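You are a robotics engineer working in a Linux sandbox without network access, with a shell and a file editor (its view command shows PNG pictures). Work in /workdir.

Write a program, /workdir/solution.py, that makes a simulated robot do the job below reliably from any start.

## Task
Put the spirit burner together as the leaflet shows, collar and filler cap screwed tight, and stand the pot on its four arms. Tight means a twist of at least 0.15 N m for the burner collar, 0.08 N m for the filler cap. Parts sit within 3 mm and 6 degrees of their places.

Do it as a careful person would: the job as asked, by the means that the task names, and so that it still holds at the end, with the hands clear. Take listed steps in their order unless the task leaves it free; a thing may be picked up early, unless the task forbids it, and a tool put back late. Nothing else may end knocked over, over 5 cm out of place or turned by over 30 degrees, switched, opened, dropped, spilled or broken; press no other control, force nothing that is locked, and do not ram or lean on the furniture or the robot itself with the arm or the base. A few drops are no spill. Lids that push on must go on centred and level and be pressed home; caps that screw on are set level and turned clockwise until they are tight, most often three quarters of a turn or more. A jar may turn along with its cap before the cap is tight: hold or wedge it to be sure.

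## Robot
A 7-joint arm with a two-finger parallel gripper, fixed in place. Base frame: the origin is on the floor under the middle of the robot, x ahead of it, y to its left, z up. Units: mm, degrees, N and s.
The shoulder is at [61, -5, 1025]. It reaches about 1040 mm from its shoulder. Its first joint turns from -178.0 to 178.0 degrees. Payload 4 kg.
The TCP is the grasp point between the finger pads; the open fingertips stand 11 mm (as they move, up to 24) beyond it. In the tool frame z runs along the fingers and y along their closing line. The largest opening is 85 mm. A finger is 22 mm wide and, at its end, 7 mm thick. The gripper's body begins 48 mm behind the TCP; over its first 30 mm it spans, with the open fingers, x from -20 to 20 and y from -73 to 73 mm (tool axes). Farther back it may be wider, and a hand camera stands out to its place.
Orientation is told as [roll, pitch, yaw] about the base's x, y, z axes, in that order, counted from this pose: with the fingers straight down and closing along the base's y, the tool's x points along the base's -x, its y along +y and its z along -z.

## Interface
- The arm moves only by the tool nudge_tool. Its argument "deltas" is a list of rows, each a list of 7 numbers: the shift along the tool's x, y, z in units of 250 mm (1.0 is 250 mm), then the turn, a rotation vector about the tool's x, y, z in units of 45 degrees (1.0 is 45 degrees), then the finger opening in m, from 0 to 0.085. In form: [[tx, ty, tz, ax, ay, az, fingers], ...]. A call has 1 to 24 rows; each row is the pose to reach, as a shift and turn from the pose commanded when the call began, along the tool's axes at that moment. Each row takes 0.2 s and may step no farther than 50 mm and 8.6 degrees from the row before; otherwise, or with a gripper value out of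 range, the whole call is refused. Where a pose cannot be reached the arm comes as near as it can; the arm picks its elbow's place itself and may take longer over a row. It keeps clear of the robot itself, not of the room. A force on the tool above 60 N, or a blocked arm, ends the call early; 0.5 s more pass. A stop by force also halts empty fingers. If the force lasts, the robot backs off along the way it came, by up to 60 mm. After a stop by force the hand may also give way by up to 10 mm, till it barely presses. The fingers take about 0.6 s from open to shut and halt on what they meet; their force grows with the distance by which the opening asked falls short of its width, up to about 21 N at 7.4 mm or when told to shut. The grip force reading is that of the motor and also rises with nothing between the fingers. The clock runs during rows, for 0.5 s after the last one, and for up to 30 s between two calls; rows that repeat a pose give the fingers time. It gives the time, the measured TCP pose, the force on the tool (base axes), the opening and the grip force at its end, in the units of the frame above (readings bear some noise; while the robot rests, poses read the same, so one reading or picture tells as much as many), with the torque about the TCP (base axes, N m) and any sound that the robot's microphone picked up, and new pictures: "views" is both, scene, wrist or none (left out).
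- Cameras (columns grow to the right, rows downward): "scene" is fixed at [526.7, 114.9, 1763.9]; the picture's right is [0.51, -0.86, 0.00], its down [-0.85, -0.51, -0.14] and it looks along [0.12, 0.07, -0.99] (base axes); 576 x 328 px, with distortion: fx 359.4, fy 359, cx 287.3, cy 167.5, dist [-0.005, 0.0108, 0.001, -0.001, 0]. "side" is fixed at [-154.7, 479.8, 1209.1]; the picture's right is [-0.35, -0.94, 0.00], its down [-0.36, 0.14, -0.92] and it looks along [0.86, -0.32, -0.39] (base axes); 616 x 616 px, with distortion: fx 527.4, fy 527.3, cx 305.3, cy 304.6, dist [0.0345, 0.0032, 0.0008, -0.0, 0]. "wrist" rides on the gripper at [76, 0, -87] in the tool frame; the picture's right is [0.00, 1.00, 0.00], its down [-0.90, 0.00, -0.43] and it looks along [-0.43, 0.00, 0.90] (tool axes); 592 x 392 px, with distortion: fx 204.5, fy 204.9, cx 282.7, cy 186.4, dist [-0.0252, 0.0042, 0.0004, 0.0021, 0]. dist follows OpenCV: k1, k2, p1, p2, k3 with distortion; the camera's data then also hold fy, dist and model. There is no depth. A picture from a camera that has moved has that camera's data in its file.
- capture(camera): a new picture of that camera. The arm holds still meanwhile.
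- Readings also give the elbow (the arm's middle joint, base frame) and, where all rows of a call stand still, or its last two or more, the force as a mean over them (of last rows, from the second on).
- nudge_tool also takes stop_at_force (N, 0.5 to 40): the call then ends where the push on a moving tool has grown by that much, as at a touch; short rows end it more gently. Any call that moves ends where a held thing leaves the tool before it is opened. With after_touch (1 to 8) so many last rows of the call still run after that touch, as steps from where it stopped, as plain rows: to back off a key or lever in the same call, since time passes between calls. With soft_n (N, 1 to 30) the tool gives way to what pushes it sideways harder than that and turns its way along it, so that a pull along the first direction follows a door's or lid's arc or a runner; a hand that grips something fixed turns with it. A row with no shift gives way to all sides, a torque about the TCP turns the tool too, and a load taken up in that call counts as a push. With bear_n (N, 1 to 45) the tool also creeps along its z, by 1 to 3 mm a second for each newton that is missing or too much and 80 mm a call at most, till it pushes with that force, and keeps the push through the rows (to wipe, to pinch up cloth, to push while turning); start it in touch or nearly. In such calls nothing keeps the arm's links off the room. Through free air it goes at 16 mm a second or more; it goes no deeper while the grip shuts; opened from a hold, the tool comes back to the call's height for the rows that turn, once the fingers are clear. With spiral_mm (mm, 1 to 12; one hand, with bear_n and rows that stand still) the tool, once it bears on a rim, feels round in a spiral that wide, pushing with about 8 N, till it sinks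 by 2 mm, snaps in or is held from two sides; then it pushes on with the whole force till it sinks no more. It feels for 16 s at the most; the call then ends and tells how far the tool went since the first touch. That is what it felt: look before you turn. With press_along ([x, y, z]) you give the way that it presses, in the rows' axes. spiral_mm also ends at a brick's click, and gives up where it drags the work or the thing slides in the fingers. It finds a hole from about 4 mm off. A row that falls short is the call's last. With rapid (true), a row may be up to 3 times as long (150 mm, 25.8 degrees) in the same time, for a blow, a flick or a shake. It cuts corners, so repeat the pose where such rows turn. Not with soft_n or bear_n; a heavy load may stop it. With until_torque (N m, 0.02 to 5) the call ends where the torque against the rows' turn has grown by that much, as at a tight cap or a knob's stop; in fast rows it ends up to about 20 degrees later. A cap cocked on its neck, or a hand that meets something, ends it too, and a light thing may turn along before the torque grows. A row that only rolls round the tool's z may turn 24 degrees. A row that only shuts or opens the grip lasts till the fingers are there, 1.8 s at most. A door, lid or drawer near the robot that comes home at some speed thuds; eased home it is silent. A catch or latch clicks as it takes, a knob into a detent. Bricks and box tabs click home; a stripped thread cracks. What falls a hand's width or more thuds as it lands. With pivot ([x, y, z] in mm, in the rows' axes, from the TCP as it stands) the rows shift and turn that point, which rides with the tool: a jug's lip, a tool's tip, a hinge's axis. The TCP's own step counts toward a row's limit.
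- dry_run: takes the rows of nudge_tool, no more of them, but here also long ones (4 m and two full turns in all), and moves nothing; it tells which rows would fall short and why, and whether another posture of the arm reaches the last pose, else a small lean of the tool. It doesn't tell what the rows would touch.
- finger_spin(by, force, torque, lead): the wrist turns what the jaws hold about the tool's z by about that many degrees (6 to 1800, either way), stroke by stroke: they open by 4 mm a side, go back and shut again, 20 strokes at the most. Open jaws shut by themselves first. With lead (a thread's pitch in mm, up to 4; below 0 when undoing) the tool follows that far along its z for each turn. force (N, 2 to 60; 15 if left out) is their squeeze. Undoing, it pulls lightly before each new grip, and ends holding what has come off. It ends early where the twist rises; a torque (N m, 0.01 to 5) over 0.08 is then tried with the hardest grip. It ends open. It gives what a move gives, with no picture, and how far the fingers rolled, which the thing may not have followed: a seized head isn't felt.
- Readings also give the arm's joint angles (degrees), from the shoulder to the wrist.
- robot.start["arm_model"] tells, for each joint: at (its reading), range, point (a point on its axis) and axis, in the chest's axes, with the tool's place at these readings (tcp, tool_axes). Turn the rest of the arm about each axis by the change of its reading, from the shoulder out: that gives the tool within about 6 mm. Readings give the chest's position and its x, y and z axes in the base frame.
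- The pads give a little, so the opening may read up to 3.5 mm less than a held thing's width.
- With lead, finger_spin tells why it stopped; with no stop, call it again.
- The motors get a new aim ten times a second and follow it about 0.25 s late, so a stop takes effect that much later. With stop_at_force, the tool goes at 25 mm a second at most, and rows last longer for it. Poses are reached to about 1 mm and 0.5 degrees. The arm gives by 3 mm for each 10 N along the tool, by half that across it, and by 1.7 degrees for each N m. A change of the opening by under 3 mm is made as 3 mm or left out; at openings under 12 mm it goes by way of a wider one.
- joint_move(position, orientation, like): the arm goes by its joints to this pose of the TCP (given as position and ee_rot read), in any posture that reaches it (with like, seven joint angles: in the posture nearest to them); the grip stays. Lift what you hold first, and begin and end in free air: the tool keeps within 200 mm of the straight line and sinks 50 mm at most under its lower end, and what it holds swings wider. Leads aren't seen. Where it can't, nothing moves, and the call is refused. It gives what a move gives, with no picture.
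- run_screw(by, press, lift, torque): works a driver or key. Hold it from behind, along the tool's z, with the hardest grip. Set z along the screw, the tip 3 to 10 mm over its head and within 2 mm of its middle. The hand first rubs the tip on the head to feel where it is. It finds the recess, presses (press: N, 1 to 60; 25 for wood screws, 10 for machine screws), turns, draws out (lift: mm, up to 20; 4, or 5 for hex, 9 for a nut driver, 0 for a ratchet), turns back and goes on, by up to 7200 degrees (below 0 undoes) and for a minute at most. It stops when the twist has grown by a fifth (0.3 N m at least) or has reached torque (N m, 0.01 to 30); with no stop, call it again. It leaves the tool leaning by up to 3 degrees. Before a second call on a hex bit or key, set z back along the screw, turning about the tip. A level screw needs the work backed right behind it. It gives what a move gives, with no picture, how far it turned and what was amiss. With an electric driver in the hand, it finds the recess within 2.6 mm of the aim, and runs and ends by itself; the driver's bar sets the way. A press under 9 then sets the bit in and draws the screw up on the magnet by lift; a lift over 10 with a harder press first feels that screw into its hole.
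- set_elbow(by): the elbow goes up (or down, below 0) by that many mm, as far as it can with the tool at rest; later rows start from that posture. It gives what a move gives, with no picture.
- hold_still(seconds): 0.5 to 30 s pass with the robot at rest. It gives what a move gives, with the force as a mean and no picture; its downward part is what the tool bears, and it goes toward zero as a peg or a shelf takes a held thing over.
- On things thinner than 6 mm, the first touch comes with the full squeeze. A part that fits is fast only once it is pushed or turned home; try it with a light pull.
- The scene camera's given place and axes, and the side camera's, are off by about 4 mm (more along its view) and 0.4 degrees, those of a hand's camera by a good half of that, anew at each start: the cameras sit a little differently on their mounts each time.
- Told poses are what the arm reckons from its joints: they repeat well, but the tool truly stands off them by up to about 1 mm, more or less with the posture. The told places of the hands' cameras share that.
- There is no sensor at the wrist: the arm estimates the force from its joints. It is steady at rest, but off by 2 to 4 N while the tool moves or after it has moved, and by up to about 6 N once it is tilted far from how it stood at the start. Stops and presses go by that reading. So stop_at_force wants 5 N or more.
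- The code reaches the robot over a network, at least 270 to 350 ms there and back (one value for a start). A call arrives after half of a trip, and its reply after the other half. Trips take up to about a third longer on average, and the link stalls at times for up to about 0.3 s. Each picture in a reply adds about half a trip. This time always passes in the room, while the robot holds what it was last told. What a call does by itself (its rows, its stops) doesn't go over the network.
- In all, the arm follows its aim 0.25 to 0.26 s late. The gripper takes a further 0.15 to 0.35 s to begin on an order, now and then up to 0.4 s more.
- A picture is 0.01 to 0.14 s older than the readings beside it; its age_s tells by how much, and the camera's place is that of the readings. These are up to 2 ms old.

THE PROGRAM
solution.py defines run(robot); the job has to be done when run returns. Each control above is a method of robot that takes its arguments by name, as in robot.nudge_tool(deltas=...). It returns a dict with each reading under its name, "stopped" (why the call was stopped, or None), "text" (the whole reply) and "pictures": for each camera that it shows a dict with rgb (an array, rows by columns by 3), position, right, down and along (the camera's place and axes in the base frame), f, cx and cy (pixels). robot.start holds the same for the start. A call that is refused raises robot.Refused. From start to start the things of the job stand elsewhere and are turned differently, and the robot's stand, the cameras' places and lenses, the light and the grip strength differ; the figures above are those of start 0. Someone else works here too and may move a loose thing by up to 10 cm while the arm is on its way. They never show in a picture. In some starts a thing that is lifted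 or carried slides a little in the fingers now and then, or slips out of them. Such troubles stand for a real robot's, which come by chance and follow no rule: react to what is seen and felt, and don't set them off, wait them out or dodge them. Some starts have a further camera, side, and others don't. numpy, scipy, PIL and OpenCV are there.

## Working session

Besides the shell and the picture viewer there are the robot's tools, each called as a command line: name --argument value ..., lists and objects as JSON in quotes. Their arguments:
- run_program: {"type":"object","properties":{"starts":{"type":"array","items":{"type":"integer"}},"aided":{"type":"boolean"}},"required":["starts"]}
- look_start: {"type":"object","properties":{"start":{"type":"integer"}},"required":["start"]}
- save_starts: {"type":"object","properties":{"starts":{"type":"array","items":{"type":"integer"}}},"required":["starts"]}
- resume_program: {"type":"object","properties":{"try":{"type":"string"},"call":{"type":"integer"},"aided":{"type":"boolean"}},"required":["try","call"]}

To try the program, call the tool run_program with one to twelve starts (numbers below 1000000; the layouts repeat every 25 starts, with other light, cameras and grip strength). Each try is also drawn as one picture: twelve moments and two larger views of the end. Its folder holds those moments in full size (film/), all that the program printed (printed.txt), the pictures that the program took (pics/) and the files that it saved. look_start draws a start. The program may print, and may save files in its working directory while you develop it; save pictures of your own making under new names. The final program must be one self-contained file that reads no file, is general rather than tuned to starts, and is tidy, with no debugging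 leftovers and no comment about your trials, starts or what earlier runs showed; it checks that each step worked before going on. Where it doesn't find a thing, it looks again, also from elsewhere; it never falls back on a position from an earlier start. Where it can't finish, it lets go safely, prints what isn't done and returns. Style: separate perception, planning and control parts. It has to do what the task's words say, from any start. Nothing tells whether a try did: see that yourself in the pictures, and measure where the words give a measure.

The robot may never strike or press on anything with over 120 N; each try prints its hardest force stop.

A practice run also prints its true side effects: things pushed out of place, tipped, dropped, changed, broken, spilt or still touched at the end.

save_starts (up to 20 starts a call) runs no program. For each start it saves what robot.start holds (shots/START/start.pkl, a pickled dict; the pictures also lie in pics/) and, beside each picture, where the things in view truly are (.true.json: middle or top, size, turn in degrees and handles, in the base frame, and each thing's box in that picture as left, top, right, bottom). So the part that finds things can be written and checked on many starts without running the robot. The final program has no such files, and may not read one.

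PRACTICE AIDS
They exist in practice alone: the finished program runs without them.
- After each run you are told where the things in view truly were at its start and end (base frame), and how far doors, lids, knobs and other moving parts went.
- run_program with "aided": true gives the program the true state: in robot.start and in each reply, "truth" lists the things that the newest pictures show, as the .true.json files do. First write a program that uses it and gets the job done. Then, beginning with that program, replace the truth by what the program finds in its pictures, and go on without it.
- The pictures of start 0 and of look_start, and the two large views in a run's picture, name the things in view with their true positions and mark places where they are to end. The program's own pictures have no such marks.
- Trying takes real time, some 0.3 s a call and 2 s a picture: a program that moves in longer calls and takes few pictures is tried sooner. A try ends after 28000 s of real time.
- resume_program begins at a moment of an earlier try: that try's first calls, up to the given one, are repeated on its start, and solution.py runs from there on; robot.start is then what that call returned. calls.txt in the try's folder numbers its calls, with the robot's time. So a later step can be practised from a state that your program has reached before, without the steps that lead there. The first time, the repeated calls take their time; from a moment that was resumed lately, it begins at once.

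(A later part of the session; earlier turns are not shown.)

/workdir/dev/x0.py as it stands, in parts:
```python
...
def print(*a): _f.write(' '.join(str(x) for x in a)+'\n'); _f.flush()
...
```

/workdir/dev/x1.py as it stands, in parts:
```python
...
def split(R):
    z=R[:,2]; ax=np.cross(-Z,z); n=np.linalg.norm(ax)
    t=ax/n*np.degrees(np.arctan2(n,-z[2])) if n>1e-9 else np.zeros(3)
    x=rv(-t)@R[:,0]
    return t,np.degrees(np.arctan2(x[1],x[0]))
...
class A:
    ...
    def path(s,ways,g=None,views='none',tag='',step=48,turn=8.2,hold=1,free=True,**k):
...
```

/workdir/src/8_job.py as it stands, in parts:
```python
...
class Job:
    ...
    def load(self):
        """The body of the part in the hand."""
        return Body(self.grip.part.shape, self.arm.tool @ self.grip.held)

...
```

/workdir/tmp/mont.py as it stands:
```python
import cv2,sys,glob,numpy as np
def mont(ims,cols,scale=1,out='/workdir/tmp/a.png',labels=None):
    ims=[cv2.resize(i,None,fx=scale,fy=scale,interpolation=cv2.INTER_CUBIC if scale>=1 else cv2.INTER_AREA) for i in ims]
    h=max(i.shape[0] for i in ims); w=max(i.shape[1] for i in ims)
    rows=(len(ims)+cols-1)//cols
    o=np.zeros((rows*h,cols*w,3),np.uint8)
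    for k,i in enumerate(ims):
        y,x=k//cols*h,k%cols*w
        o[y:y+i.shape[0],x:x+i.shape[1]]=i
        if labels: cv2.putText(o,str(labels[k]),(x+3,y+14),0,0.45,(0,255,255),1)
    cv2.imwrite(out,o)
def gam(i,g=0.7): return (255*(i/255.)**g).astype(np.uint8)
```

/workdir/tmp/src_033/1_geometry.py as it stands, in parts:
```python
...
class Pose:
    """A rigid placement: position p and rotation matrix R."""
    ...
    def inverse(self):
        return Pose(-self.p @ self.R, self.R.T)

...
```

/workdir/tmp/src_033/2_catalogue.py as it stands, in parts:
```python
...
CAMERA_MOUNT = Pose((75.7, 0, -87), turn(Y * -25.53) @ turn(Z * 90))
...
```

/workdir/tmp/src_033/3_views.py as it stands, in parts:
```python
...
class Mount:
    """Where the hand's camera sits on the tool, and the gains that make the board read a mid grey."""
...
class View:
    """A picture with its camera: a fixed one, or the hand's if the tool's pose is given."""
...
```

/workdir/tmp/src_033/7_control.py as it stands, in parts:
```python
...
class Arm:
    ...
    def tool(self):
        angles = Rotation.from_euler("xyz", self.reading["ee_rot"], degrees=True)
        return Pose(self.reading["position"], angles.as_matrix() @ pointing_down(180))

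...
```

run_program --starts '[277,278,279,280,281,282,283,284,285,286,287,288]' --aided false

```text
start 277: the program ran to its end; ended at 945 s after 249 calls; force stops 0; side effects: none; picture: runs/033_start277/film.png
truly, at the start (base frame, mm): spirit tank middle [543.0, 208.0, 761.0], turned -48.0 degrees; wick tube middle [396.0, 247.0, 767.0], turned -45.0 degrees; fibre seal middle [306.0, 337.0, 739.0], turned -29.0 degrees; flame crown middle [482.0, 330.0, 743.0], turned -144.0 degrees; wind guard middle [457.0, 447.0, 756.0], turned -87.0 degrees; copper snuffer middle [562.0, 390.0, 757.0], turned 141.0 degrees; pot arm middle [593.0, 87.0, 779.0], turned -135.0 degrees; pot arm middle [620.0, 60.0, 779.0], turned -135.0 degrees; pot arm middle [647.0, 33.0, 779.0], turned -135.0 degrees; pot arm middle [674.0, 6.0, 779.0], turned -135.0 degrees; one cup pot middle [781.0, 198.0, 778.0], turned -53.0 degrees; burner collar middle [315.0, 261.0, 746.0], turned -31.0 degrees; filler cap middle [646.0, 126.0, 747.0], turned 21.0 degrees; arm rack middle [619.0, 32.0, 749.0], turned -45.0 degrees; dry tag middle [833.0, -182.0, 767.0], turned 45.0 degrees
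truly, at the end (base frame, mm): spirit tank middle [543.0, 208.0, 761.0], turned -48.0 degrees; wick tube middle [542.0, 208.0, 776.0], turned -64.0 degrees; fibre seal middle [543.0, 208.0, 787.0], turned -29.0 degrees; flame crown middle [543.0, 208.0, 799.0], turned -161.0 degrees; wind guard middle [543.0, 208.0, 788.0], turned -115.0 degrees; copper snuffer middle [571.0, 176.0, 789.0], turned 131.0 degrees; pot arm middle [541.0, 163.0, 788.0], turned -93.0 degrees; pot arm middle [498.0, 211.0, 788.0], turned 177.0 degrees; pot arm middle [546.0, 253.0, 788.0], turned 87.0 degrees; pot arm middle [588.0, 205.0, 788.0], turned -3.0 degrees; one cup pot middle [567.0, 182.0, 866.0], turned -48.0 degrees; burner collar middle [543.0, 208.0, 784.0], turned -52.0 degrees; filler cap middle [511.0, 179.0, 779.0], turned 90.0 degrees; burner leaflet middle [782.0, 469.0, 858.0], turned -37.0 degrees; grey work board middle [559.0, 219.0, 731.0], turned -45.0 degrees; wick block middle [396.0, 247.0, 747.0], turned -45.0 degrees
copper snuffer: it is no longer there
The burner is together and the pot stands on it.

start 278: the program ran to its end; ended at 1060 s after 283 calls; force stops 0; side effects: none; picture: runs/033_start278/film.png
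truly, at the start (base frame, mm): spirit tank middle [561.0, 350.0, 761.0], turned -50.0 degrees; wick tube middle [361.0, 354.0, 767.0], turned -45.0 degrees; fibre seal middle [411.0, 220.0, 734.0], turned -32.0 degrees; flame crown middle [441.0, 431.0, 743.0], turned -37.0 degrees; wind guard middle [389.0, 556.0, 756.0], turned 157.0 degrees; copper snuffer middle [392.0, 406.0, 757.0], turned -96.0 degrees; pot arm middle [558.0, 193.0, 779.0], turned -135.0 degrees; pot arm middle [585.0, 166.0, 779.0], turned -135.0 degrees; pot arm middle [612.0, 139.0, 779.0], turned -135.0 degrees; pot arm middle [639.0, 113.0, 779.0], turned -135.0 degrees; one cup pot middle [720.0, 235.0, 778.0], turned 34.0 degrees; burner collar middle [229.0, 430.0, 740.0], turned 59.0 degrees; filler cap middle [402.0, 326.0, 747.0], turned 101.0 degrees; arm rack middle [583.0, 138.0, 749.0], turned -45.0 degrees; dry tag middle [798.0, -76.0, 767.0], turned 45.0 degrees; clean tag middle [826.0, -105.0, 767.0], turned 45.0 degrees
truly, at the end (base frame, mm): spirit tank middle [561.0, 350.0, 761.0], turned -53.0 degrees; wick tube middle [561.0, 350.0, 776.0], turned -67.0 degrees; fibre seal middle [561.0, 350.0, 787.0], turned 16.0 degrees; flame crown middle [561.0, 350.0, 799.0], turned -45.0 degrees; wind guard middle [561.0, 350.0, 788.0], turned 153.0 degrees; copper snuffer middle [587.0, 316.0, 789.0], turned 158.0 degrees; pot arm middle [555.0, 305.0, 788.0], turned -98.0 degrees; pot arm middle [516.0, 356.0, 788.0], turned 172.0 degrees; pot arm middle [567.0, 395.0, 788.0], turned 82.0 degrees; pot arm middle [606.0, 344.0, 788.0], turned -8.0 degrees; one cup pot middle [584.0, 322.0, 866.0], turned -52.0 degrees; burner collar middle [561.0, 350.0, 784.0],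 turned 25.0 degrees; filler cap middle [527.0, 324.0, 779.0], turned -116.0 degrees; grey work board middle [523.0, 325.0, 731.0], turned -45.0 degrees; burner leaflet middle [746.0, 544.0, 858.0], turned -55.0 degrees; arm rack middle [582.0, 137.0, 749.0], turned -45.0 degrees
fibre seal: there is no room to grip it
fibre seal: there is no room to grip it
The burner is together and the pot stands on it.

start 279: the program ran to its end; ended at 1019 s after 275 calls; force stops 0; side effects: none; picture: runs/033_start279/film.png
truly, at the start (base frame, mm): spirit tank middle [523.0, 270.0, 761.0], turned 47.0 degrees; wick tube middle [361.0, 283.0, 767.0], turned -45.0 degrees; fibre seal middle [296.0, 280.0, 739.0], turned 168.0 degrees; flame crown middle [509.0, 424.0, 743.0], turned -101.0 degrees; wind guard middle [351.0, 395.0, 756.0], turned -61.0 degrees; copper snuffer middle [655.0, 330.0, 757.0], turned 75.0 degrees; pot arm middle [558.0, 122.0, 779.0], turned -135.0 degrees; pot arm middle [585.0, 96.0, 779.0], turned -135.0 degrees; pot arm middle [612.0, 69.0, 779.0], turned -135.0 degrees; pot arm middle [639.0, 42.0, 779.0], turned -135.0 degrees; one cup pot middle [664.0, 181.0, 778.0], turned 30.0 degrees; burner collar middle [409.0, 555.0, 740.0], turned 41.0 degrees; filler cap middle [564.0, 413.0, 747.0], turned 66.0 degrees; arm rack middle [583.0, 67.0, 749.0], turned -45.0 degrees; grey work board middle [523.0, 255.0, 731.0], turned -45.0 degrees; dry tag middle [798.0, -147.0, 767.0], turned 45.0 degrees
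truly, at the end (base frame, mm): spirit tank middle [523.0, 270.0, 761.0], turned 47.0 degrees; wick tube middle [523.0, 270.0, 776.0], turned -58.0 degrees; fibre seal middle [523.0, 269.0, 787.0], turned 156.0 degrees; flame crown middle [523.0, 270.0, 799.0], turned -117.0 degrees; wind guard middle [524.0, 270.0, 788.0], turned -90.0 degrees; copper snuffer middle [553.0, 301.0, 789.0], turned -60.0 degrees; pot arm middle [525.0, 225.0, 788.0], turned -88.0 degrees; pot arm middle [478.0, 268.0, 788.0], turned -178.0 degrees; pot arm middle [522.0, 315.0, 788.0], turned 92.0 degrees; pot arm middle [568.0, 271.0, 788.0], turned 2.0 degrees; one cup pot middle [548.0, 295.0, 866.0], turned 47.0 degrees; burner collar middle [523.0, 270.0, 784.0], turned -42.0 degrees; filler cap middle [555.0, 240.0, 779.0], turned -47.0 degrees; arm rack middle [582.0, 67.0, 749.0], turned -45.0 degrees; grey work board middle [523.0, 255.0, 731.0], turned -45.0 degrees; burner leaflet middle [754.0, 446.0, 858.0], turned -49.0 degrees
filler cap: it is no longer there
The burner is together and the pot stands on it.

start 280: the program ran to its end; ended at 998 s after 275 calls; force stops 0; side effects: none; picture: runs/033_start280/film.png
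truly, at the start (base frame, mm): spirit tank middle [576.0, 237.0, 761.0], turned -45.0 degrees; wick tube middle [396.0, 247.0, 767.0], turned -45.0 degrees; fibre seal middle [473.0, 139.0, 739.0], turned 56.0 degrees; flame crown middle [499.0, 332.0, 743.0], turned -96.0 degrees; wind guard middle [470.0, 450.0, 756.0], turned -33.0 degrees; copper snuffer middle [686.0, 320.0, 745.0], turned -100.0 degrees; pot arm middle [593.0, 87.0, 779.0], turned -135.0 degrees; pot arm middle [620.0, 60.0, 779.0], turned -135.0 degrees; pot arm middle [647.0, 33.0, 779.0], turned -135.0 degrees; pot arm middle [674.0, 6.0, 779.0], turned -135.0 degrees; one cup pot middle [776.0, 191.0, 778.0], turned 148.0 degrees; burner collar middle [307.0, 366.0, 741.0], turned 51.0 degrees; filler cap middle [618.0, 435.0, 735.0], turned 119.0 degrees; arm rack middle [619.0, 32.0, 749.0], turned -45.0 degrees
truly, at the end (base frame, mm): spirit tank middle [577.0, 237.0, 761.0], turned -48.0 degrees; wick tube middle [577.0, 237.0, 776.0], turned -64.0 degrees; fibre seal middle [577.0, 237.0, 787.0], turned 62.0 degrees; flame crown middle [577.0, 237.0, 799.0], turned -105.0 degrees; wind guard middle [577.0, 237.0, 788.0], turned -64.0 degrees; copper snuffer middle [605.0, 205.0, 789.0], turned -7.0 degrees; pot arm middle [574.0, 192.0, 788.0], turned -93.0 degrees; pot arm middle [532.0, 240.0, 788.0], turned 177.0 degrees; pot arm middle [579.0, 282.0, 788.0], turned 87.0 degrees; pot arm middle [622.0, 235.0, 788.0], turned -3.0 degrees; one cup pot middle [601.0, 210.0, 866.0], turned -49.0 degrees; burner collar middle [577.0, 237.0, 784.0], turned 36.0 degrees; filler cap middle [545.0, 208.0, 779.0], turned 13.0 degrees; arm rack middle [617.0, 32.0, 749.0], turned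 -45.0 degrees; grey work board middle [559.0, 219.0, 731.0], turned -45.0 degrees; wick block middle [396.0, 247.0, 747.0], turned -45.0 degrees
The burner is together and the pot stands on it.

start 281: the program ran to its end; ended at 950 s after 260 calls; force stops 0; side effects: none; picture: runs/033_start281/film.png
truly, at the start (base frame, mm): spirit tank middle [612.0, 202.0, 761.0], turned -45.0 degrees; wick tube middle [431.0, 212.0, 767.0], turned -45.0 degrees; fibre seal middle [358.0, 238.0, 739.0], turned -128.0 degrees; flame crown middle [551.0, 325.0, 743.0], turned 66.0 degrees; wind guard middle [532.0, 455.0, 756.0], turned -32.0 degrees; copper snuffer middle [647.0, 342.0, 757.0], turned 78.0 degrees; pot arm middle [629.0, 52.0, 779.0], turned -135.0 degrees; pot arm middle [656.0, 25.0, 779.0], turned -135.0 degrees; pot arm middle [682.0, -2.0, 779.0], turned -135.0 degrees; pot arm middle [709.0, -29.0, 779.0], turned -135.0 degrees; one cup pot middle [752.0, 118.0, 778.0], turned -159.0 degrees; burner collar middle [539.0, 100.0, 746.0], turned -117.0 degrees; filler cap middle [602.0, 409.0, 735.0], turned -43.0 degrees; arm rack middle [654.0, -4.0, 749.0], turned -45.0 degrees; grey work board middle [594.0, 184.0, 731.0], turned -45.0 degrees; wick block middle [431.0, 212.0, 747.0], turned -45.0 degrees
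truly, at the end (base frame, mm): spirit tank middle [611.0, 202.0, 761.0], turned -45.0 degrees; wick tube middle [611.0, 202.0, 776.0], turned -60.0 degrees; fibre seal middle [611.0, 202.0, 787.0], turned -144.0 degrees; flame crown middle [611.0, 202.0, 799.0], turned 52.0 degrees; wind guard middle [612.0, 202.0, 788.0], turned -52.0 degrees; copper snuffer middle [642.0, 171.0, 789.0], turned -159.0 degrees; pot arm middle [611.0, 157.0, 788.0], turned -90.0 degrees; pot arm middle [566.0, 202.0, 788.0], turned 180.0 degrees; pot arm middle [611.0, 247.0, 788.0], turned 90.0 degrees; pot arm middle [656.0, 201.0, 788.0], turned 0.0 degrees; one cup pot middle [636.0, 176.0, 866.0], turned -45.0 degrees; burner collar middle [611.0, 202.0, 784.0], turned -109.0 degrees; filler cap middle [581.0, 171.0, 779.0], turned 58.0 degrees; arm rack middle [653.0, -4.0, 749.0], turned -45.0 degrees; grey work board middle [594.0, 184.0, 731.0], turned -45.0 degrees; wick block middle [431.0, 212.0, 747.0], turned -45.0 degrees
The burner is together and the pot stands on it.

start 282: the program ran to its end; ended at 936 s after 251 calls; force stops 0; side effects: none; picture: runs/033_start282/film.png
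truly, at the start (base frame, mm): spirit tank middle [584.0, 344.0, 761.0], turned 40.0 degrees; wick tube middle [396.0, 318.0, 767.0], turned -45.0 degrees; fibre seal middle [350.0, 407.0, 739.0], turned 54.0 degrees; flame crown middle [506.0, 460.0, 743.0], turned -149.0 degrees; wind guard middle [436.0, 477.0, 756.0], turned -132.0 degrees; copper snuffer middle [637.0, 192.0, 757.0], turned -70.0 degrees; pot arm middle [593.0, 158.0, 779.0], turned -135.0 degrees; pot arm middle [620.0, 131.0, 779.0], turned -135.0 degrees; pot arm middle [647.0, 104.0, 779.0], turned -135.0 degrees; pot arm middle [674.0, 77.0, 779.0], turned -135.0 degrees; one cup pot middle [754.0, 248.0, 778.0], turned -62.0 degrees; burner collar middle [314.0, 445.0, 741.0], turned 127.0 degrees; filler cap middle [569.0, 519.0, 735.0], turned -3.0 degrees; arm rack middle [619.0, 103.0, 749.0], turned -45.0 degrees
truly, at the end (base frame, mm): spirit tank middle [584.0, 344.0, 761.0], turned 40.0 degrees; wick tube middle [584.0, 345.0, 776.0], turned -50.0 degrees; fibre seal middle [584.0, 344.0, 787.0], turned 30.0 degrees; flame crown middle [584.0, 345.0, 799.0], turned -161.0 degrees; wind guard middle [585.0, 344.0, 788.0], turned -129.0 degrees; copper snuffer middle [617.0, 372.0, 789.0], turned -69.0 degrees; pot arm middle [580.0, 299.0, 788.0], turned -95.0 degrees; pot arm middle [539.0, 348.0, 788.0], turned 175.0 degrees; pot arm middle [589.0, 389.0, 788.0], turned 85.0 degrees; pot arm middle [629.0, 340.0, 788.0], turned -5.0 degrees; one cup pot middle [612.0, 367.0, 866.0], turned 39.0 degrees; burner collar middle [584.0, 344.0, 784.0], turned 104.0 degrees; filler cap middle [612.0, 311.0, 779.0], turned 41.0 degrees; grey work board middle [559.0, 290.0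, 731.0], turned -45.0 degrees; arm rack middle [617.0, 102.0, 749.0], turned -45.0 degrees; burner leaflet middle [792.0, 529.0, 858.0], turned -56.0 degrees
The burner is together and the pot stands on it.

start 283: the program ran to its end; ended at 1099 s after 288 calls; force stops 0; side effects: none; picture: runs/033_start283/film.png
truly, at the start (base frame, mm): spirit tank middle [541.0, 343.0, 761.0], turned -45.0 degrees; wick tube middle [361.0, 354.0, 767.0], turned -45.0 degrees; fibre seal middle [394.0, 271.0, 739.0], turned 162.0 degrees; flame crown middle [479.0, 241.0, 743.0], turned 91.0 degrees; wind guard middle [419.0, 493.0, 756.0], turned -81.0 degrees; copper snuffer middle [694.0, 395.0, 737.0], turned -31.0 degrees; pot arm middle [558.0, 193.0, 779.0], turned -135.0 degrees; pot arm middle [585.0, 166.0, 779.0], turned -135.0 degrees; pot arm middle [612.0, 139.0, 779.0], turned -135.0 degrees; pot arm middle [639.0, 113.0, 779.0], turned -135.0 degrees; one cup pot middle [711.0, 244.0, 778.0], turned -37.0 degrees; burner collar middle [304.0, 457.0, 746.0], turned 15.0 degrees; filler cap middle [460.0, 416.0, 747.0], turned 132.0 degrees; arm rack middle [583.0, 138.0, 749.0], turned -45.0 degrees; grey work board middle [523.0, 325.0, 731.0], turned -45.0 degrees; wick block middle [361.0, 354.0, 747.0], turned -45.0 degrees
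truly, at the end (base frame, mm): spirit tank middle [541.0, 343.0, 761.0], turned -46.0 degrees; wick tube middle [540.0, 343.0, 776.0], turned -61.0 degrees; fibre seal middle [541.0, 343.0, 787.0], turned 157.0 degrees; flame crown middle [541.0, 343.0, 799.0], turned 103.0 degrees; wind guard middle [541.0, 343.0, 788.0], turned -94.0 degrees; copper snuffer middle [571.0, 312.0, 789.0], turned 88.0 degrees; pot arm middle [540.0, 298.0, 788.0], turned -91.0 degrees; pot arm middle [496.0, 344.0, 788.0], turned 179.0 degrees; pot arm middle [542.0, 388.0, 788.0], turned 89.0 degrees; pot arm middle [586.0, 342.0, 788.0], turned -1.0 degrees; one cup pot middle [565.0, 318.0, 866.0], turned -46.0 degrees; burner collar middle [541.0, 343.0, 784.0], turned 53.0 degrees; filler cap middle [510.0, 313.0, 779.0], turned -99.0 degrees; arm rack middle [581.0, 137.0, 749.0], turned -46.0 degrees; grey work board middle [523.0, 325.0, 731.0], turned -45.0 degrees; wick block middle [361.0, 354.0, 747.0], turned -45.0 degrees
wind guard: stopped in row 5: the held thing left the tool; the commanded pose is now the measured one
wind guard: it does not sit in its place
copper snuffer: stopped in row 24: the held thing left the tool; the commanded pose is now the measured one
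copper snuffer: it does not sit in its place
The burner is together and the pot stands on it.

start 284: the program ran to its end; ended at 912 s after 245 calls; force stops 0; side effects: none; picture: runs/033_start284/film.png
truly, at the start (base frame, mm): spirit tank middle [541.0, 343.0, 761.0], turned -45.0 degrees; wick tube middle [361.0, 354.0, 767.0], turned -45.0 degrees; fibre seal middle [424.0, 243.0, 739.0], turned 169.0 degrees; flame crown middle [574.0, 511.0, 731.0], turned -105.0 degrees; wind guard middle [444.0, 585.0, 756.0], turned 48.0 degrees; copper snuffer middle [410.0, 402.0, 757.0], turned -71.0 degrees; pot arm middle [558.0, 193.0, 779.0], turned -135.0 degrees; pot arm middle [585.0, 166.0, 779.0], turned -135.0 degrees; pot arm middle [612.0, 139.0, 779.0], turned -135.0 degrees; pot arm middle [639.0, 113.0, 779.0], turned -135.0 degrees; one cup pot middle [704.0, 284.0, 778.0], turned 51.0 degrees; burner collar middle [422.0, 455.0, 746.0], turned -160.0 degrees; filler cap middle [537.0, 541.0, 735.0], turned 62.0 degrees; grey work board middle [523.0, 325.0, 731.0], turned -45.0 degrees; wick block middle [361.0, 354.0, 747.0], turned -45.0 degrees; arm rack middle [583.0, 138.0, 749.0], turned -45.0 degrees
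truly, at the end (base frame, mm): spirit tank middle [540.0, 343.0, 761.0], turned -47.0 degrees; wick tube middle [540.0, 344.0, 776.0], turned -61.0 degrees; fibre seal middle [540.0, 343.0, 787.0], turned 169.0 degrees; flame crown middle [540.0, 344.0, 799.0], turned -72.0 degrees; wind guard middle [540.0, 344.0, 788.0], turned 49.0 degrees; copper snuffer middle [569.0, 312.0, 789.0], turned -82.0 degrees; pot arm middle [538.0, 298.0, 788.0], turned -92.0 degrees; pot arm middle [495.0, 345.0, 788.0], turned 178.0 degrees; pot arm middle [541.0, 388.0, 788.0], turned 88.0 degrees; pot arm middle [585.0, 342.0, 788.0], turned -2.0 degrees; one cup pot middle [564.0, 319.0, 866.0], turned -47.0 degrees; burner collar middle [540.0, 343.0, 784.0], turned 179.0 degrees; filler cap middle [508.0, 314.0, 779.0], turned 168.0 degrees; grey work board middle [523.0, 325.0, 731.0], turned -45.0 degrees; burner leaflet middle [710.0, 595.0, 858.0], turned -50.0 degrees; wick block middle [361.0, 354.0, 747.0], turned -45.0 degrees
The burner is together and the pot stands on it.

start 285: the program ran to its end; ended at 979 s after 263 calls; force stops 0; side effects: none; picture: runs/033_start285/film.png
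truly, at the start (base frame, mm): spirit tank middle [612.0, 202.0, 761.0], turned -45.0 degrees; wick tube middle [431.0, 212.0, 767.0], turned -45.0 degrees; fibre seal middle [376.0, 354.0, 734.0], turned -120.0 degrees; flame crown middle [504.0, 148.0, 743.0], turned 160.0 degrees; wind guard middle [512.0, 366.0, 756.0], turned -98.0 degrees; copper snuffer middle [650.0, 363.0, 745.0], turned -26.0 degrees; pot arm middle [629.0, 52.0, 779.0], turned -135.0 degrees; pot arm middle [656.0, 25.0, 779.0], turned -135.0 degrees; pot arm middle [682.0, -2.0, 779.0], turned -135.0 degrees; pot arm middle [709.0, -29.0, 779.0], turned -135.0 degrees; one cup pot middle [780.0, 97.0, 778.0], turned -128.0 degrees; burner collar middle [540.0, 93.0, 746.0], turned -135.0 degrees; filler cap middle [771.0, 243.0, 735.0], turned -167.0 degrees; arm rack middle [654.0, -4.0, 749.0], turned -45.0 degrees; grey work board middle [594.0, 184.0, 731.0], turned -45.0 degrees; wick block middle [431.0, 212.0, 747.0], turned -45.0 degrees
truly, at the end (base frame, mm): spirit tank middle [611.0, 201.0, 761.0], turned -45.0 degrees; wick tube middle [612.0, 202.0, 776.0], turned -60.0 degrees; fibre seal middle [612.0, 201.0, 787.0], turned -110.0 degrees; flame crown middle [611.0, 202.0, 799.0], turned 169.0 degrees; wind guard middle [612.0, 201.0, 788.0], turned -77.0 degrees; copper snuffer middle [641.0, 171.0, 789.0], turned 59.0 degrees; pot arm middle [612.0, 156.0, 788.0], turned -90.0 degrees; pot arm middle [566.0, 201.0, 788.0], turned 180.0 degrees; pot arm middle [612.0, 246.0, 788.0], turned 90.0 degrees; pot arm middle [656.0, 201.0, 788.0], turned 0.0 degrees; one cup pot middle [637.0, 176.0, 866.0], turned -45.0 degrees; burner collar middle [611.0, 201.0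, 784.0], turned -59.0 degrees; filler cap middle [581.0, 171.0, 779.0], turned 161.0 degrees; arm rack middle [654.0, -4.0, 749.0], turned -45.0 degrees; grey work board middle [594.0, 184.0, 731.0], turned -45.0 degrees; wick block middle [431.0, 212.0, 747.0], turned -45.0 degrees
burner collar: it is no longer there
The burner is together and the pot stands on it.

start 286: the program ran to its end; ended at 1021 s after 271 calls; force stops 0; side effects: none; picture: runs/033_start286/film.png
truly, at the start (base frame, mm): spirit tank middle [541.0, 343.0, 761.0], turned -45.0 degrees; wick tube middle [361.0, 354.0, 767.0], turned -45.0 degrees; fibre seal middle [345.0, 296.0, 739.0], turned -77.0 degrees; flame crown middle [409.0, 395.0, 743.0], turned -118.0 degrees; wind guard middle [450.0, 548.0, 756.0], turned 19.0 degrees; copper snuffer middle [496.0, 466.0, 757.0], turned -125.0 degrees; pot arm middle [558.0, 193.0, 779.0], turned -135.0 degrees; pot arm middle [585.0, 166.0, 779.0], turned -135.0 degrees; pot arm middle [612.0, 139.0, 779.0], turned -135.0 degrees; pot arm middle [639.0, 113.0, 779.0], turned -135.0 degrees; one cup pot middle [692.0, 278.0, 778.0], turned -122.0 degrees; burner collar middle [277.0, 479.0, 740.0], turned -105.0 degrees; filler cap middle [651.0, 433.0, 735.0], turned 100.0 degrees; arm rack middle [583.0, 138.0, 749.0], turned -45.0 degrees
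truly, at the end (base frame, mm): spirit tank middle [536.0, 335.0, 761.0], turned -45.0 degrees; wick tube middle [536.0, 336.0, 776.0], turned -60.0 degrees; fibre seal middle [535.0, 335.0, 787.0], turned -81.0 degrees; flame crown middle [536.0, 335.0, 799.0], turned -132.0 degrees; wind guard middle [536.0, 335.0, 788.0], turned -3.0 degrees; copper snuffer middle [566.0, 305.0, 789.0], turned 158.0 degrees; pot arm middle [536.0, 290.0, 788.0], turned -90.0 degrees; pot arm middle [491.0, 335.0, 788.0], turned -180.0 degrees; pot arm middle [535.0, 380.0, 788.0], turned 90.0 degrees; pot arm middle [581.0, 335.0, 788.0], turned 0.0 degrees; one cup pot middle [561.0, 310.0, 866.0], turned -44.0 degrees; burner collar middle [536.0, 335.0, 784.0], turned -118.0 degrees; filler cap middle [505.0, 304.0, 779.0], turned 87.0 degrees; arm rack middle [583.0, 138.0, 749.0], turned -45.0 degrees; grey work board middle [523.0, 325.0, 731.0], turned -45.0 degrees; wick block middle [361.0, 354.0, 747.0], turned -45.0 degrees
filler cap: the fingers did not get round it
filler cap: it does not sit in its place
The burner is together and the pot stands on it.

start 287: the program ran to its end; ended at 929 s after 245 calls; force stops 0; side effects: none; picture: runs/033_start287/film.png
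truly, at the start (base frame, mm): spirit tank middle [600.0, 395.0, 761.0], turned 57.0 degrees; wick tube middle [396.0, 389.0, 767.0], turned -45.0 degrees; fibre seal middle [390.0, 579.0, 735.0], turned -124.0 degrees; flame crown middle [573.0, 554.0, 743.0], turned -50.0 degrees; wind guard middle [408.0, 494.0, 756.0], turned -102.0 degrees; copper snuffer middle [449.0, 357.0, 757.0], turned -168.0 degrees; pot arm middle [593.0, 229.0, 779.0], turned -135.0 degrees; pot arm middle [620.0, 202.0, 779.0], turned -135.0 degrees; pot arm middle [647.0, 175.0, 779.0], turned -135.0 degrees; pot arm middle [674.0, 148.0, 779.0], turned -135.0 degrees; one cup pot middle [746.0, 279.0, 778.0], turned -37.0 degrees; burner collar middle [299.0, 438.0, 746.0], turned -144.0 degrees; filler cap middle [520.0, 544.0, 747.0], turned -162.0 degrees; wick block middle [396.0, 389.0, 747.0], turned -45.0 degrees; grey work board middle [559.0, 361.0, 731.0], turned -45.0 degrees; arm rack middle [619.0, 173.0, 749.0], turned -45.0 degrees
truly, at the end (base frame, mm): spirit tank middle [601.0, 396.0, 761.0], turned 57.0 degrees; wick tube middle [601.0, 396.0, 776.0], turned -63.0 degrees; fibre seal middle [601.0, 396.0, 787.0], turned -142.0 degrees; flame crown middle [601.0, 396.0, 799.0], turned -56.0 degrees; wind guard middle [601.0, 396.0, 788.0], turned -117.0 degrees; copper snuffer middle [624.0, 432.0, 789.0], turned -132.0 degrees; pot arm middle [610.0, 351.0, 788.0], turned -78.0 degrees; pot arm middle [557.0, 387.0, 788.0], turned -168.0 degrees; pot arm middle [591.0, 440.0, 788.0], turned 102.0 degrees; pot arm middle [645.0, 405.0, 788.0], turned 12.0 degrees; one cup pot middle [620.0, 425.0, 866.0], turned 57.0 degrees; burner collar middle [601.0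, 396.0, 784.0], turned -158.0 degrees; filler cap middle [637.0, 372.0, 779.0], turned 89.0 degrees; grey work board middle [559.0, 361.0, 731.0], turned -45.0 degrees; arm rack middle [617.0, 173.0, 749.0], turned -45.0 degrees; wick block middle [396.0, 389.0, 747.0], turned -45.0 degrees
The burner is together and the pot stands on it.

start 288: the program ran to its end; ended at 1157 s after 310 calls; force stops 0; side effects: none; picture: runs/033_start288/film.png
truly, at the start (base frame, mm): spirit tank middle [612.0, 272.0, 761.0], turned -45.0 degrees; wick tube middle [431.0, 283.0, 767.0], turned -45.0 degrees; fibre seal middle [371.0, 432.0, 727.0], turned -50.0 degrees; flame crown middle [466.0, 315.0, 743.0], turned -156.0 degrees; wind guard middle [508.0, 490.0, 756.0], turned -49.0 degrees; copper snuffer middle [777.0, 334.0, 735.0], turned 129.0 degrees; pot arm middle [629.0, 122.0, 779.0], turned -135.0 degrees; pot arm middle [656.0, 96.0, 779.0], turned -135.0 degrees; pot arm middle [682.0, 69.0, 779.0], turned -135.0 degrees; pot arm middle [709.0, 42.0, 779.0], turned -135.0 degrees; one cup pot middle [799.0, 178.0, 778.0], turned -113.0 degrees; burner collar middle [302.0, 376.0, 740.0], turned -129.0 degrees; filler cap middle [534.0, 421.0, 747.0], turned 142.0 degrees; arm rack middle [654.0, 67.0, 749.0], turned -45.0 degrees
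truly, at the end (base frame, mm): spirit tank middle [611.0, 271.0, 761.0], turned -47.0 degrees; wick tube middle [612.0, 272.0, 776.0], turned -61.0 degrees; fibre seal middle [612.0, 271.0, 787.0], turned -78.0 degrees; flame crown middle [611.0, 271.0, 799.0], turned -167.0 degrees; wind guard middle [612.0, 271.0, 788.0], turned -69.0 degrees; copper snuffer middle [641.0, 240.0, 789.0], turned 32.0 degrees; pot arm middle [610.0, 226.0, 788.0], turned -91.0 degrees; pot arm middle [566.0, 273.0, 788.0], turned 178.0 degrees; pot arm middle [613.0, 316.0, 788.0], turned 88.0 degrees; pot arm middle [656.0, 270.0, 788.0], turned -2.0 degrees; one cup pot middle [637.0, 246.0, 866.0], turned -47.0 degrees; burner collar middle [611.0, 271.0, 784.0], turned 155.0 degrees; filler cap middle [580.0, 242.0, 779.0], turned -121.0 degrees; arm rack middle [653.0, 66.0, 749.0], turned -46.0 degrees; grey work board middle [594.0, 255.0, 731.0], turned -45.0 degrees; wick block middle [431.0, 283.0, 747.0], turned -45.0 degrees
pot arm 2: stopped in row 5: the held thing left the tool; the commanded pose is now the measured one
pot arm 2: it does not sit in its place
The burner is together and the pot stands on it.
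```

```bash
cd /workdir; ls runs/033_start286 runs/033_start286/film | head -40; head -5 runs/033_start286/calls.txt | cut -c1-300; grep -n finger_spin runs/033_start286/calls.txt | cut -c1-260; for s in $(seq 277 288); do echo $s $(grep -c 'twist' runs/033_start$s/calls.txt) $(grep -c finger_spin runs/033_start$s/calls.txt); done
```

```text
runs/033_start286:
calls.txt
film
film.png
pics
printed.txt
solution.py

runs/033_start286/film:
00_0s.png
01_25s.png
02_90s.png
03_116s.png
04_151s.png
05_223s.png
06_288s.png
07_427s.png
08_550s.png
09_689s.png
10_953s.png
11_1021s.png
1 5.6 s nudge_tool
2 7.8 s nudge_tool
3 10.4 s nudge_tool
4 13.0 s nudge_tool
5 15.7 s nudge_tool
71:71 237.8 s finger_spin
73:73 249.4 s finger_spin
75:75 261.0 s finger_spin
77:77 272.7 s finger_spin
79:79 284.3 s finger_spin
81:81 296.0 s finger_spin
83:83 307.6 s finger_spin
85:85 319.4 s finger_spin
87:87 331.0 s finger_spin
89:89 343.4 s finger_spin
91:91 362.2 s finger_spin
139:139 532.7 s finger_spin
142:142 549.6 s finger_spin
144:144 560.4 s finger_spin
146:146 572.0 s finger_spin
148:148 583.6 s finger_spin
150:150 595.2 s finger_spin
152:152 606.8 s finger_spin
154:154 618.7 s finger_spin
156:156 630.3 s finger_spin
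158:158 642.0 s finger_spin
160:160 653.9 s finger_spin
162:162 665.5 s finger_spin
164:164 683.4 s finger_spin
277 0 22
278 0 22
279 0 23
280 0 22
281 0 22
282 0 23
283 0 23
284 0 22
285 0 22
286 0 24
287 0 22
288 0 22
```

View /workdir/runs/033_start286/film.png

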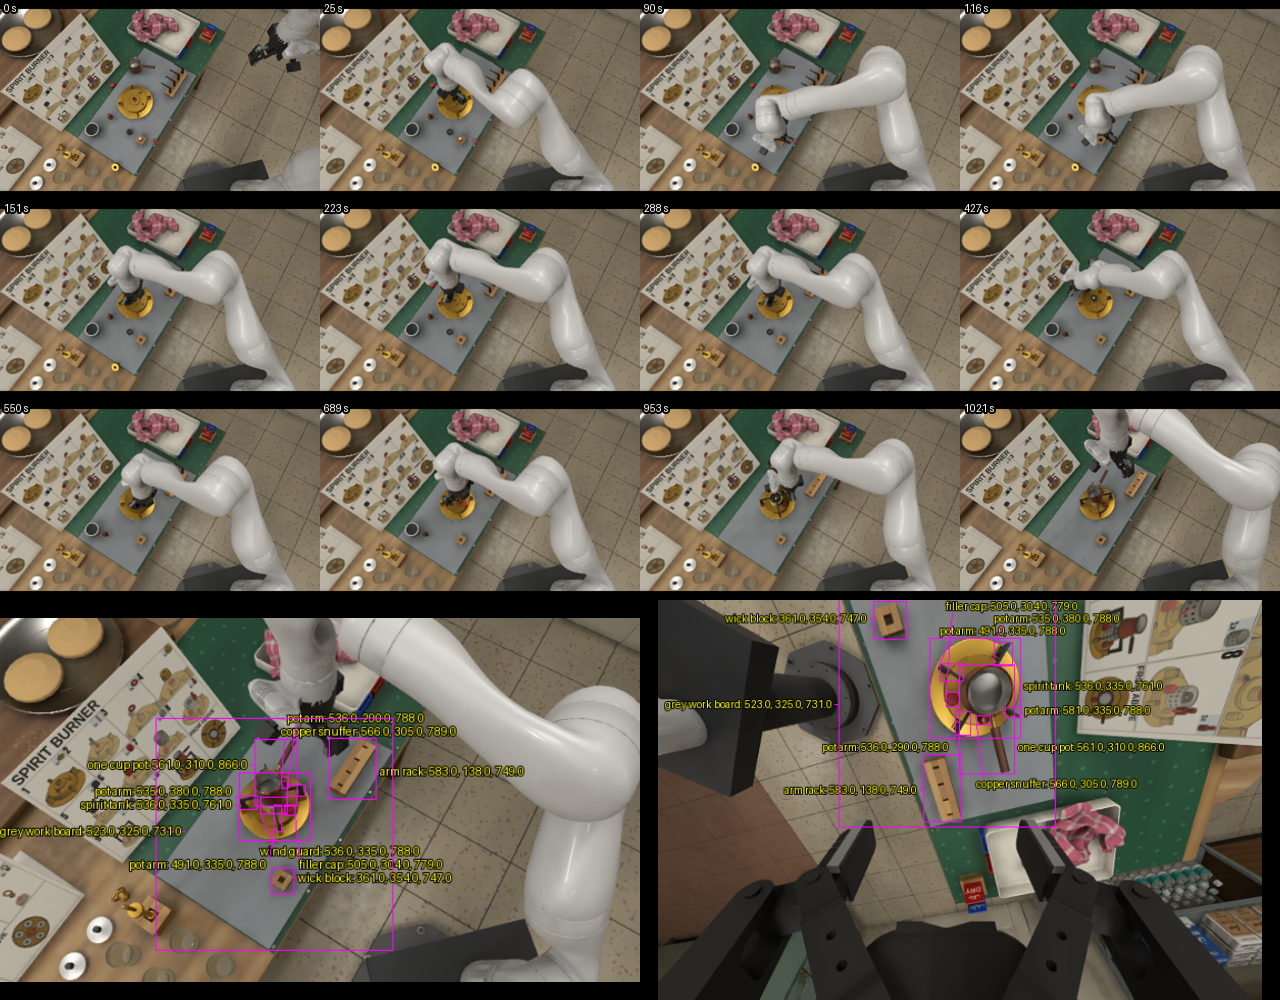

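```bash
cd /workdir && python3 - <<'E'
import re
for s in range(277,289):
    L=[l.split() for l in open(f'runs/033_start{s}/calls.txt') if l[0].isdigit()]
    t=[float(l[1]) for l in L]; sp=[(i,t[i]-t[i-1]) for i,l in enumerate(L) if l[3]=='finger_spin']
    groups=[[sp[0]]]
    for a in sp[1:]:
        if a[0]-groups[-1][-1][0]<=3: groups[-1].append(a)
        else: groups.append([a])
    print(s,[(len(g),round(g[-2][1],1),round(g[-1][1],1)) for g in groups])
E
ls runs/033_start278/pics | head -80 | tr '\n' ' '; sed -n 25,75p runs/033_start278/calls.txt | tr '\n' ';'
```

```text
277 [(11, 8.0, 15.0), (11, 7.9, 14.2)]
278 [(11, 8.2, 15.4), (11, 7.9, 14.8)]
279 [(12, 8.0, 12.5), (11, 8.0, 14.0)]
280 [(11, 8.3, 15.1), (11, 7.9, 14.2)]
281 [(11, 7.9, 16.7), (11, 8.0, 14.4)]
282 [(12, 8.2, 12.5), (11, 7.9, 14.0)]
283 [(12, 7.9, 12.0), (11, 7.9, 14.0)]
284 [(11, 8.3, 14.9), (11, 7.9, 14.3)]
285 [(11, 8.5, 15.2), (11, 8.3, 14.3)]
286 [(11, 8.8, 15.2), (13, 8.0, 14.3)]
287 [(11, 8.3, 16.5), (11, 7.9, 14.5)]
288 [(11, 8.0, 15.3), (11, 8.2, 14.7)]
000_scene.json 000_scene.png 000_side.json 000_side.png 000_wrist.json 000_wrist.png 003_wrist.json 003_wrist.png 004_wrist.json 004_wrist.png 005_wrist.json 005_wrist.png 007_wrist.json 007_wrist.png 008_wrist.json 008_wrist.png 012_wrist.json 012_wrist.png 013_wrist.json 013_wrist.png 015_wrist.json 015_wrist.png 016_wrist.json 016_wrist.png 017_wrist.json 017_wrist.png 019_wrist.json 019_wrist.png 020_wrist.json 020_wrist.png 021_wrist.json 021_wrist.png 023_wrist.json 023_wrist.png 024_wrist.json 024_wrist.png 026_wrist.json 026_wrist.png 027_wrist.json 027_wrist.png 028_wrist.json 028_wrist.png 032_wrist.json 032_wrist.png 034_wrist.json 034_wrist.png 043_wrist.json 043_wrist.png 044_wrist.json 044_wrist.png 045_wrist.json 045_wrist.png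 047_wrist.json 047_wrist.png 048_wrist.json 048_wrist.png 051_wrist.json 051_wrist.png 053_wrist.json 053_wrist.png 054_wrist.json 054_wrist.png 055_wrist.json 055_wrist.png 056_wrist.json 056_wrist.png 058_wrist.json 058_wrist.png 059_wrist.json 059_wrist.png 060_wrist.json 060_wrist.png 061_wrist.json 061_wrist.png 063_wrist.json 063_wrist.png 064_wrist.json 064_wrist.png 067_wrist.json 067_wrist.png 25 96.1 s nudge_tool;26 101.7 s nudge_tool;27 103.5 s nudge_tool;28 105.3 s nudge_tool;29 107.1 s nudge_tool;30 108.9 s nudge_tool;31 111.0 s nudge_tool;32 115.5 s nudge_tool;33 120.5 s nudge_tool;34 122.5 s nudge_tool;35 128.4 s nudge_tool;36 133.6 s nudge_tool;37 135.7 s nudge_tool;38 137.7 s nudge_tool;39 139.8 s nudge_tool;40 142.1 s nudge_tool;41 144.2 s nudge_tool;42 146.3 s nudge_tool;43 149.0 s nudge_tool;44 176.6 s nudge_tool;45 180.9 s nudge_tool;46 182.9 s nudge_tool;47 188.5 s nudge_tool;48 192.3 s nudge_tool;49 194.1 s nudge_tool;50 195.8 s nudge_tool;51 197.6 s nudge_tool;52 199.8 s nudge_tool;53 201.6 s nudge_tool;54 204.1 s nudge_tool;55 205.8 s nudge_tool;56 234.7 s nudge_tool;57 238.8 s nudge_tool;58 240.8 s nudge_tool;59 247.2 s nudge_tool;60 249.9 s nudge_tool;61 251.7 s nudge_tool;62 253.5 s nudge_tool;63 257.8 s nudge_tool;64 260.4 s nudge_tool;65 262.6 s nudge_tool;66 264.4 s nudge_tool;67 266.2 s nudge_tool;68 268.9 s nudge_tool;69 272.4 s nudge_tool;70 274.4 s nudge_tool;71 278.6 s nudge_tool;72 281.0 s nudge_tool;73 282.9 s nudge_tool;74 284.1 s nudge_tool;75 285.9 s nudge_tool;
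```

View /workdir/runs/033_start278/film.png

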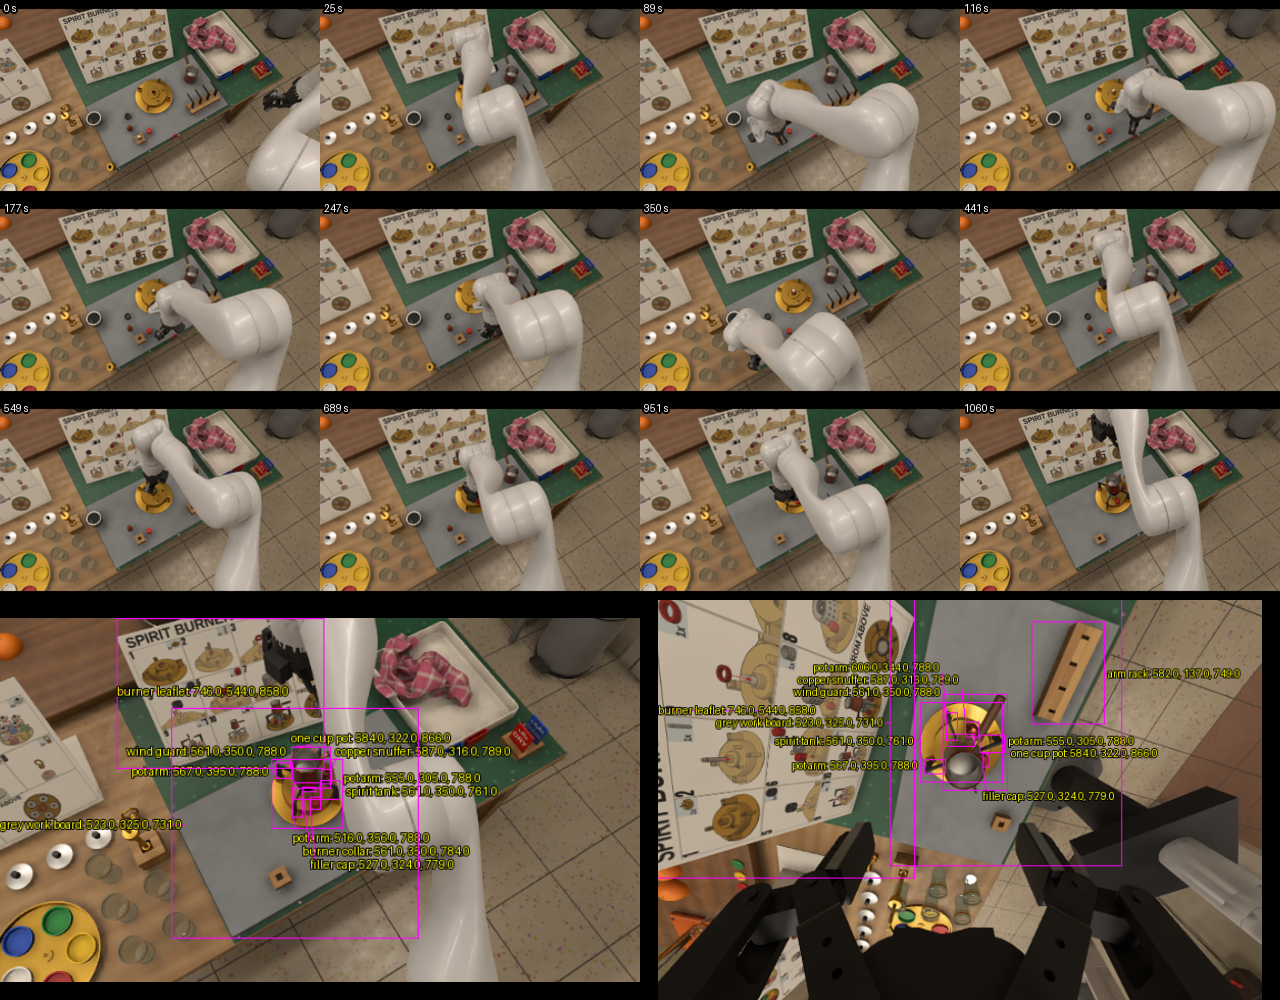

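```bash
cd /workdir/tmp && cat ../runs/033_start278/pics/003_wrist.json | head -c 900; echo; cat > z3.py <<'E'
import sys; sys.path.insert(0,'/workdir/dev')
from lib import *
import json
from PIL import Image
def pic_views(run,mount):
    out={}
    for f in sorted(glob.glob(f'/workdir/runs/{run}/pics/*_wrist.json')):
        d=json.load(open(f)); d['rgb']=np.array(Image.open(f[:-4]+'png').convert('RGB'))
        cam=Pose(d['position'],Rotation.from_matrix(np.transpose([d['right'],d['down'],d['along']])).as_matrix())
        out[int(f.split('/')[-1][:3])]=View(d,mount,cam@CAMERA_MOUNT.inverse(),85)
    return out
if __name__=='__main__':
    m=Mount(); V=pic_views('033_start278',m)
    for k,v in V.items():
        if k<70: print(k,v.tool.p.round(),round(v.tool.tilt))
E
python3 z3.py
```

```text
{"position": [589.0, 366.2, 1145.4], "right": [0.5708, -0.8211, -0.0043], "down": [-0.7412, -0.5174, 0.4276], "along": [-0.3533, -0.2409, -0.904], "f": 204.5, "cx": 282.7, "cy": 186.4, "fy": 204.9, "dist": [-0.0252, 0.0042, 0.0004, 0.0021, 0], "model": "radial", "age_s": 0.121}
0 [ 497.  -77. 1021.] 180
3 [ 527.  323. 1058.] 180
4 [500. 441. 942.] 180
5 [625. 260. 942.] 180
7 [563. 351. 832.] 180
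8 [563. 351. 832.] 180
12 [562. 351. 832.] 180
13 [581.  56. 951.] 180
15 [473. 165. 951.] 180
16 [364. 274. 951.] 180
17 [256. 382. 950.] 180
19 [405. 530. 951.] 180
20 [514. 421. 951.] 180
21 [622. 313. 951.] 180
23 [731. 205. 951.] 176
24 [467. 279. 823.] 180
26 [349. 379. 824.] 180
27 [401. 289. 824.] 180
28 [364. 356. 838.] 179
32 [363. 355. 832.] 179
34 [563. 351. 858.] 180
43 [549. 375. 832.] 180
44 [666. 275. 832.] 180
45 [465. 235. 791.] 180
47 [465. 235. 790.] 180
48 [413. 297. 791.] 180
51 [659.  39. 950.] 180
53 [534. 164. 951.] 180
54 [409. 289. 951.] 180
55 [284. 414. 951.] 180
56 [405. 579. 950.] 180
58 [530. 454. 951.] 180
59 [655. 329. 950.] 180
60 [779. 206. 950.] 168
61 [427. 247. 788.] 180
63 [464. 236. 788.] 180
64 [412. 298. 787.] 180
67 [568. 130. 950.] 180
68 [473. 224. 951.] 180
69 [379. 318. 951.] 180
```

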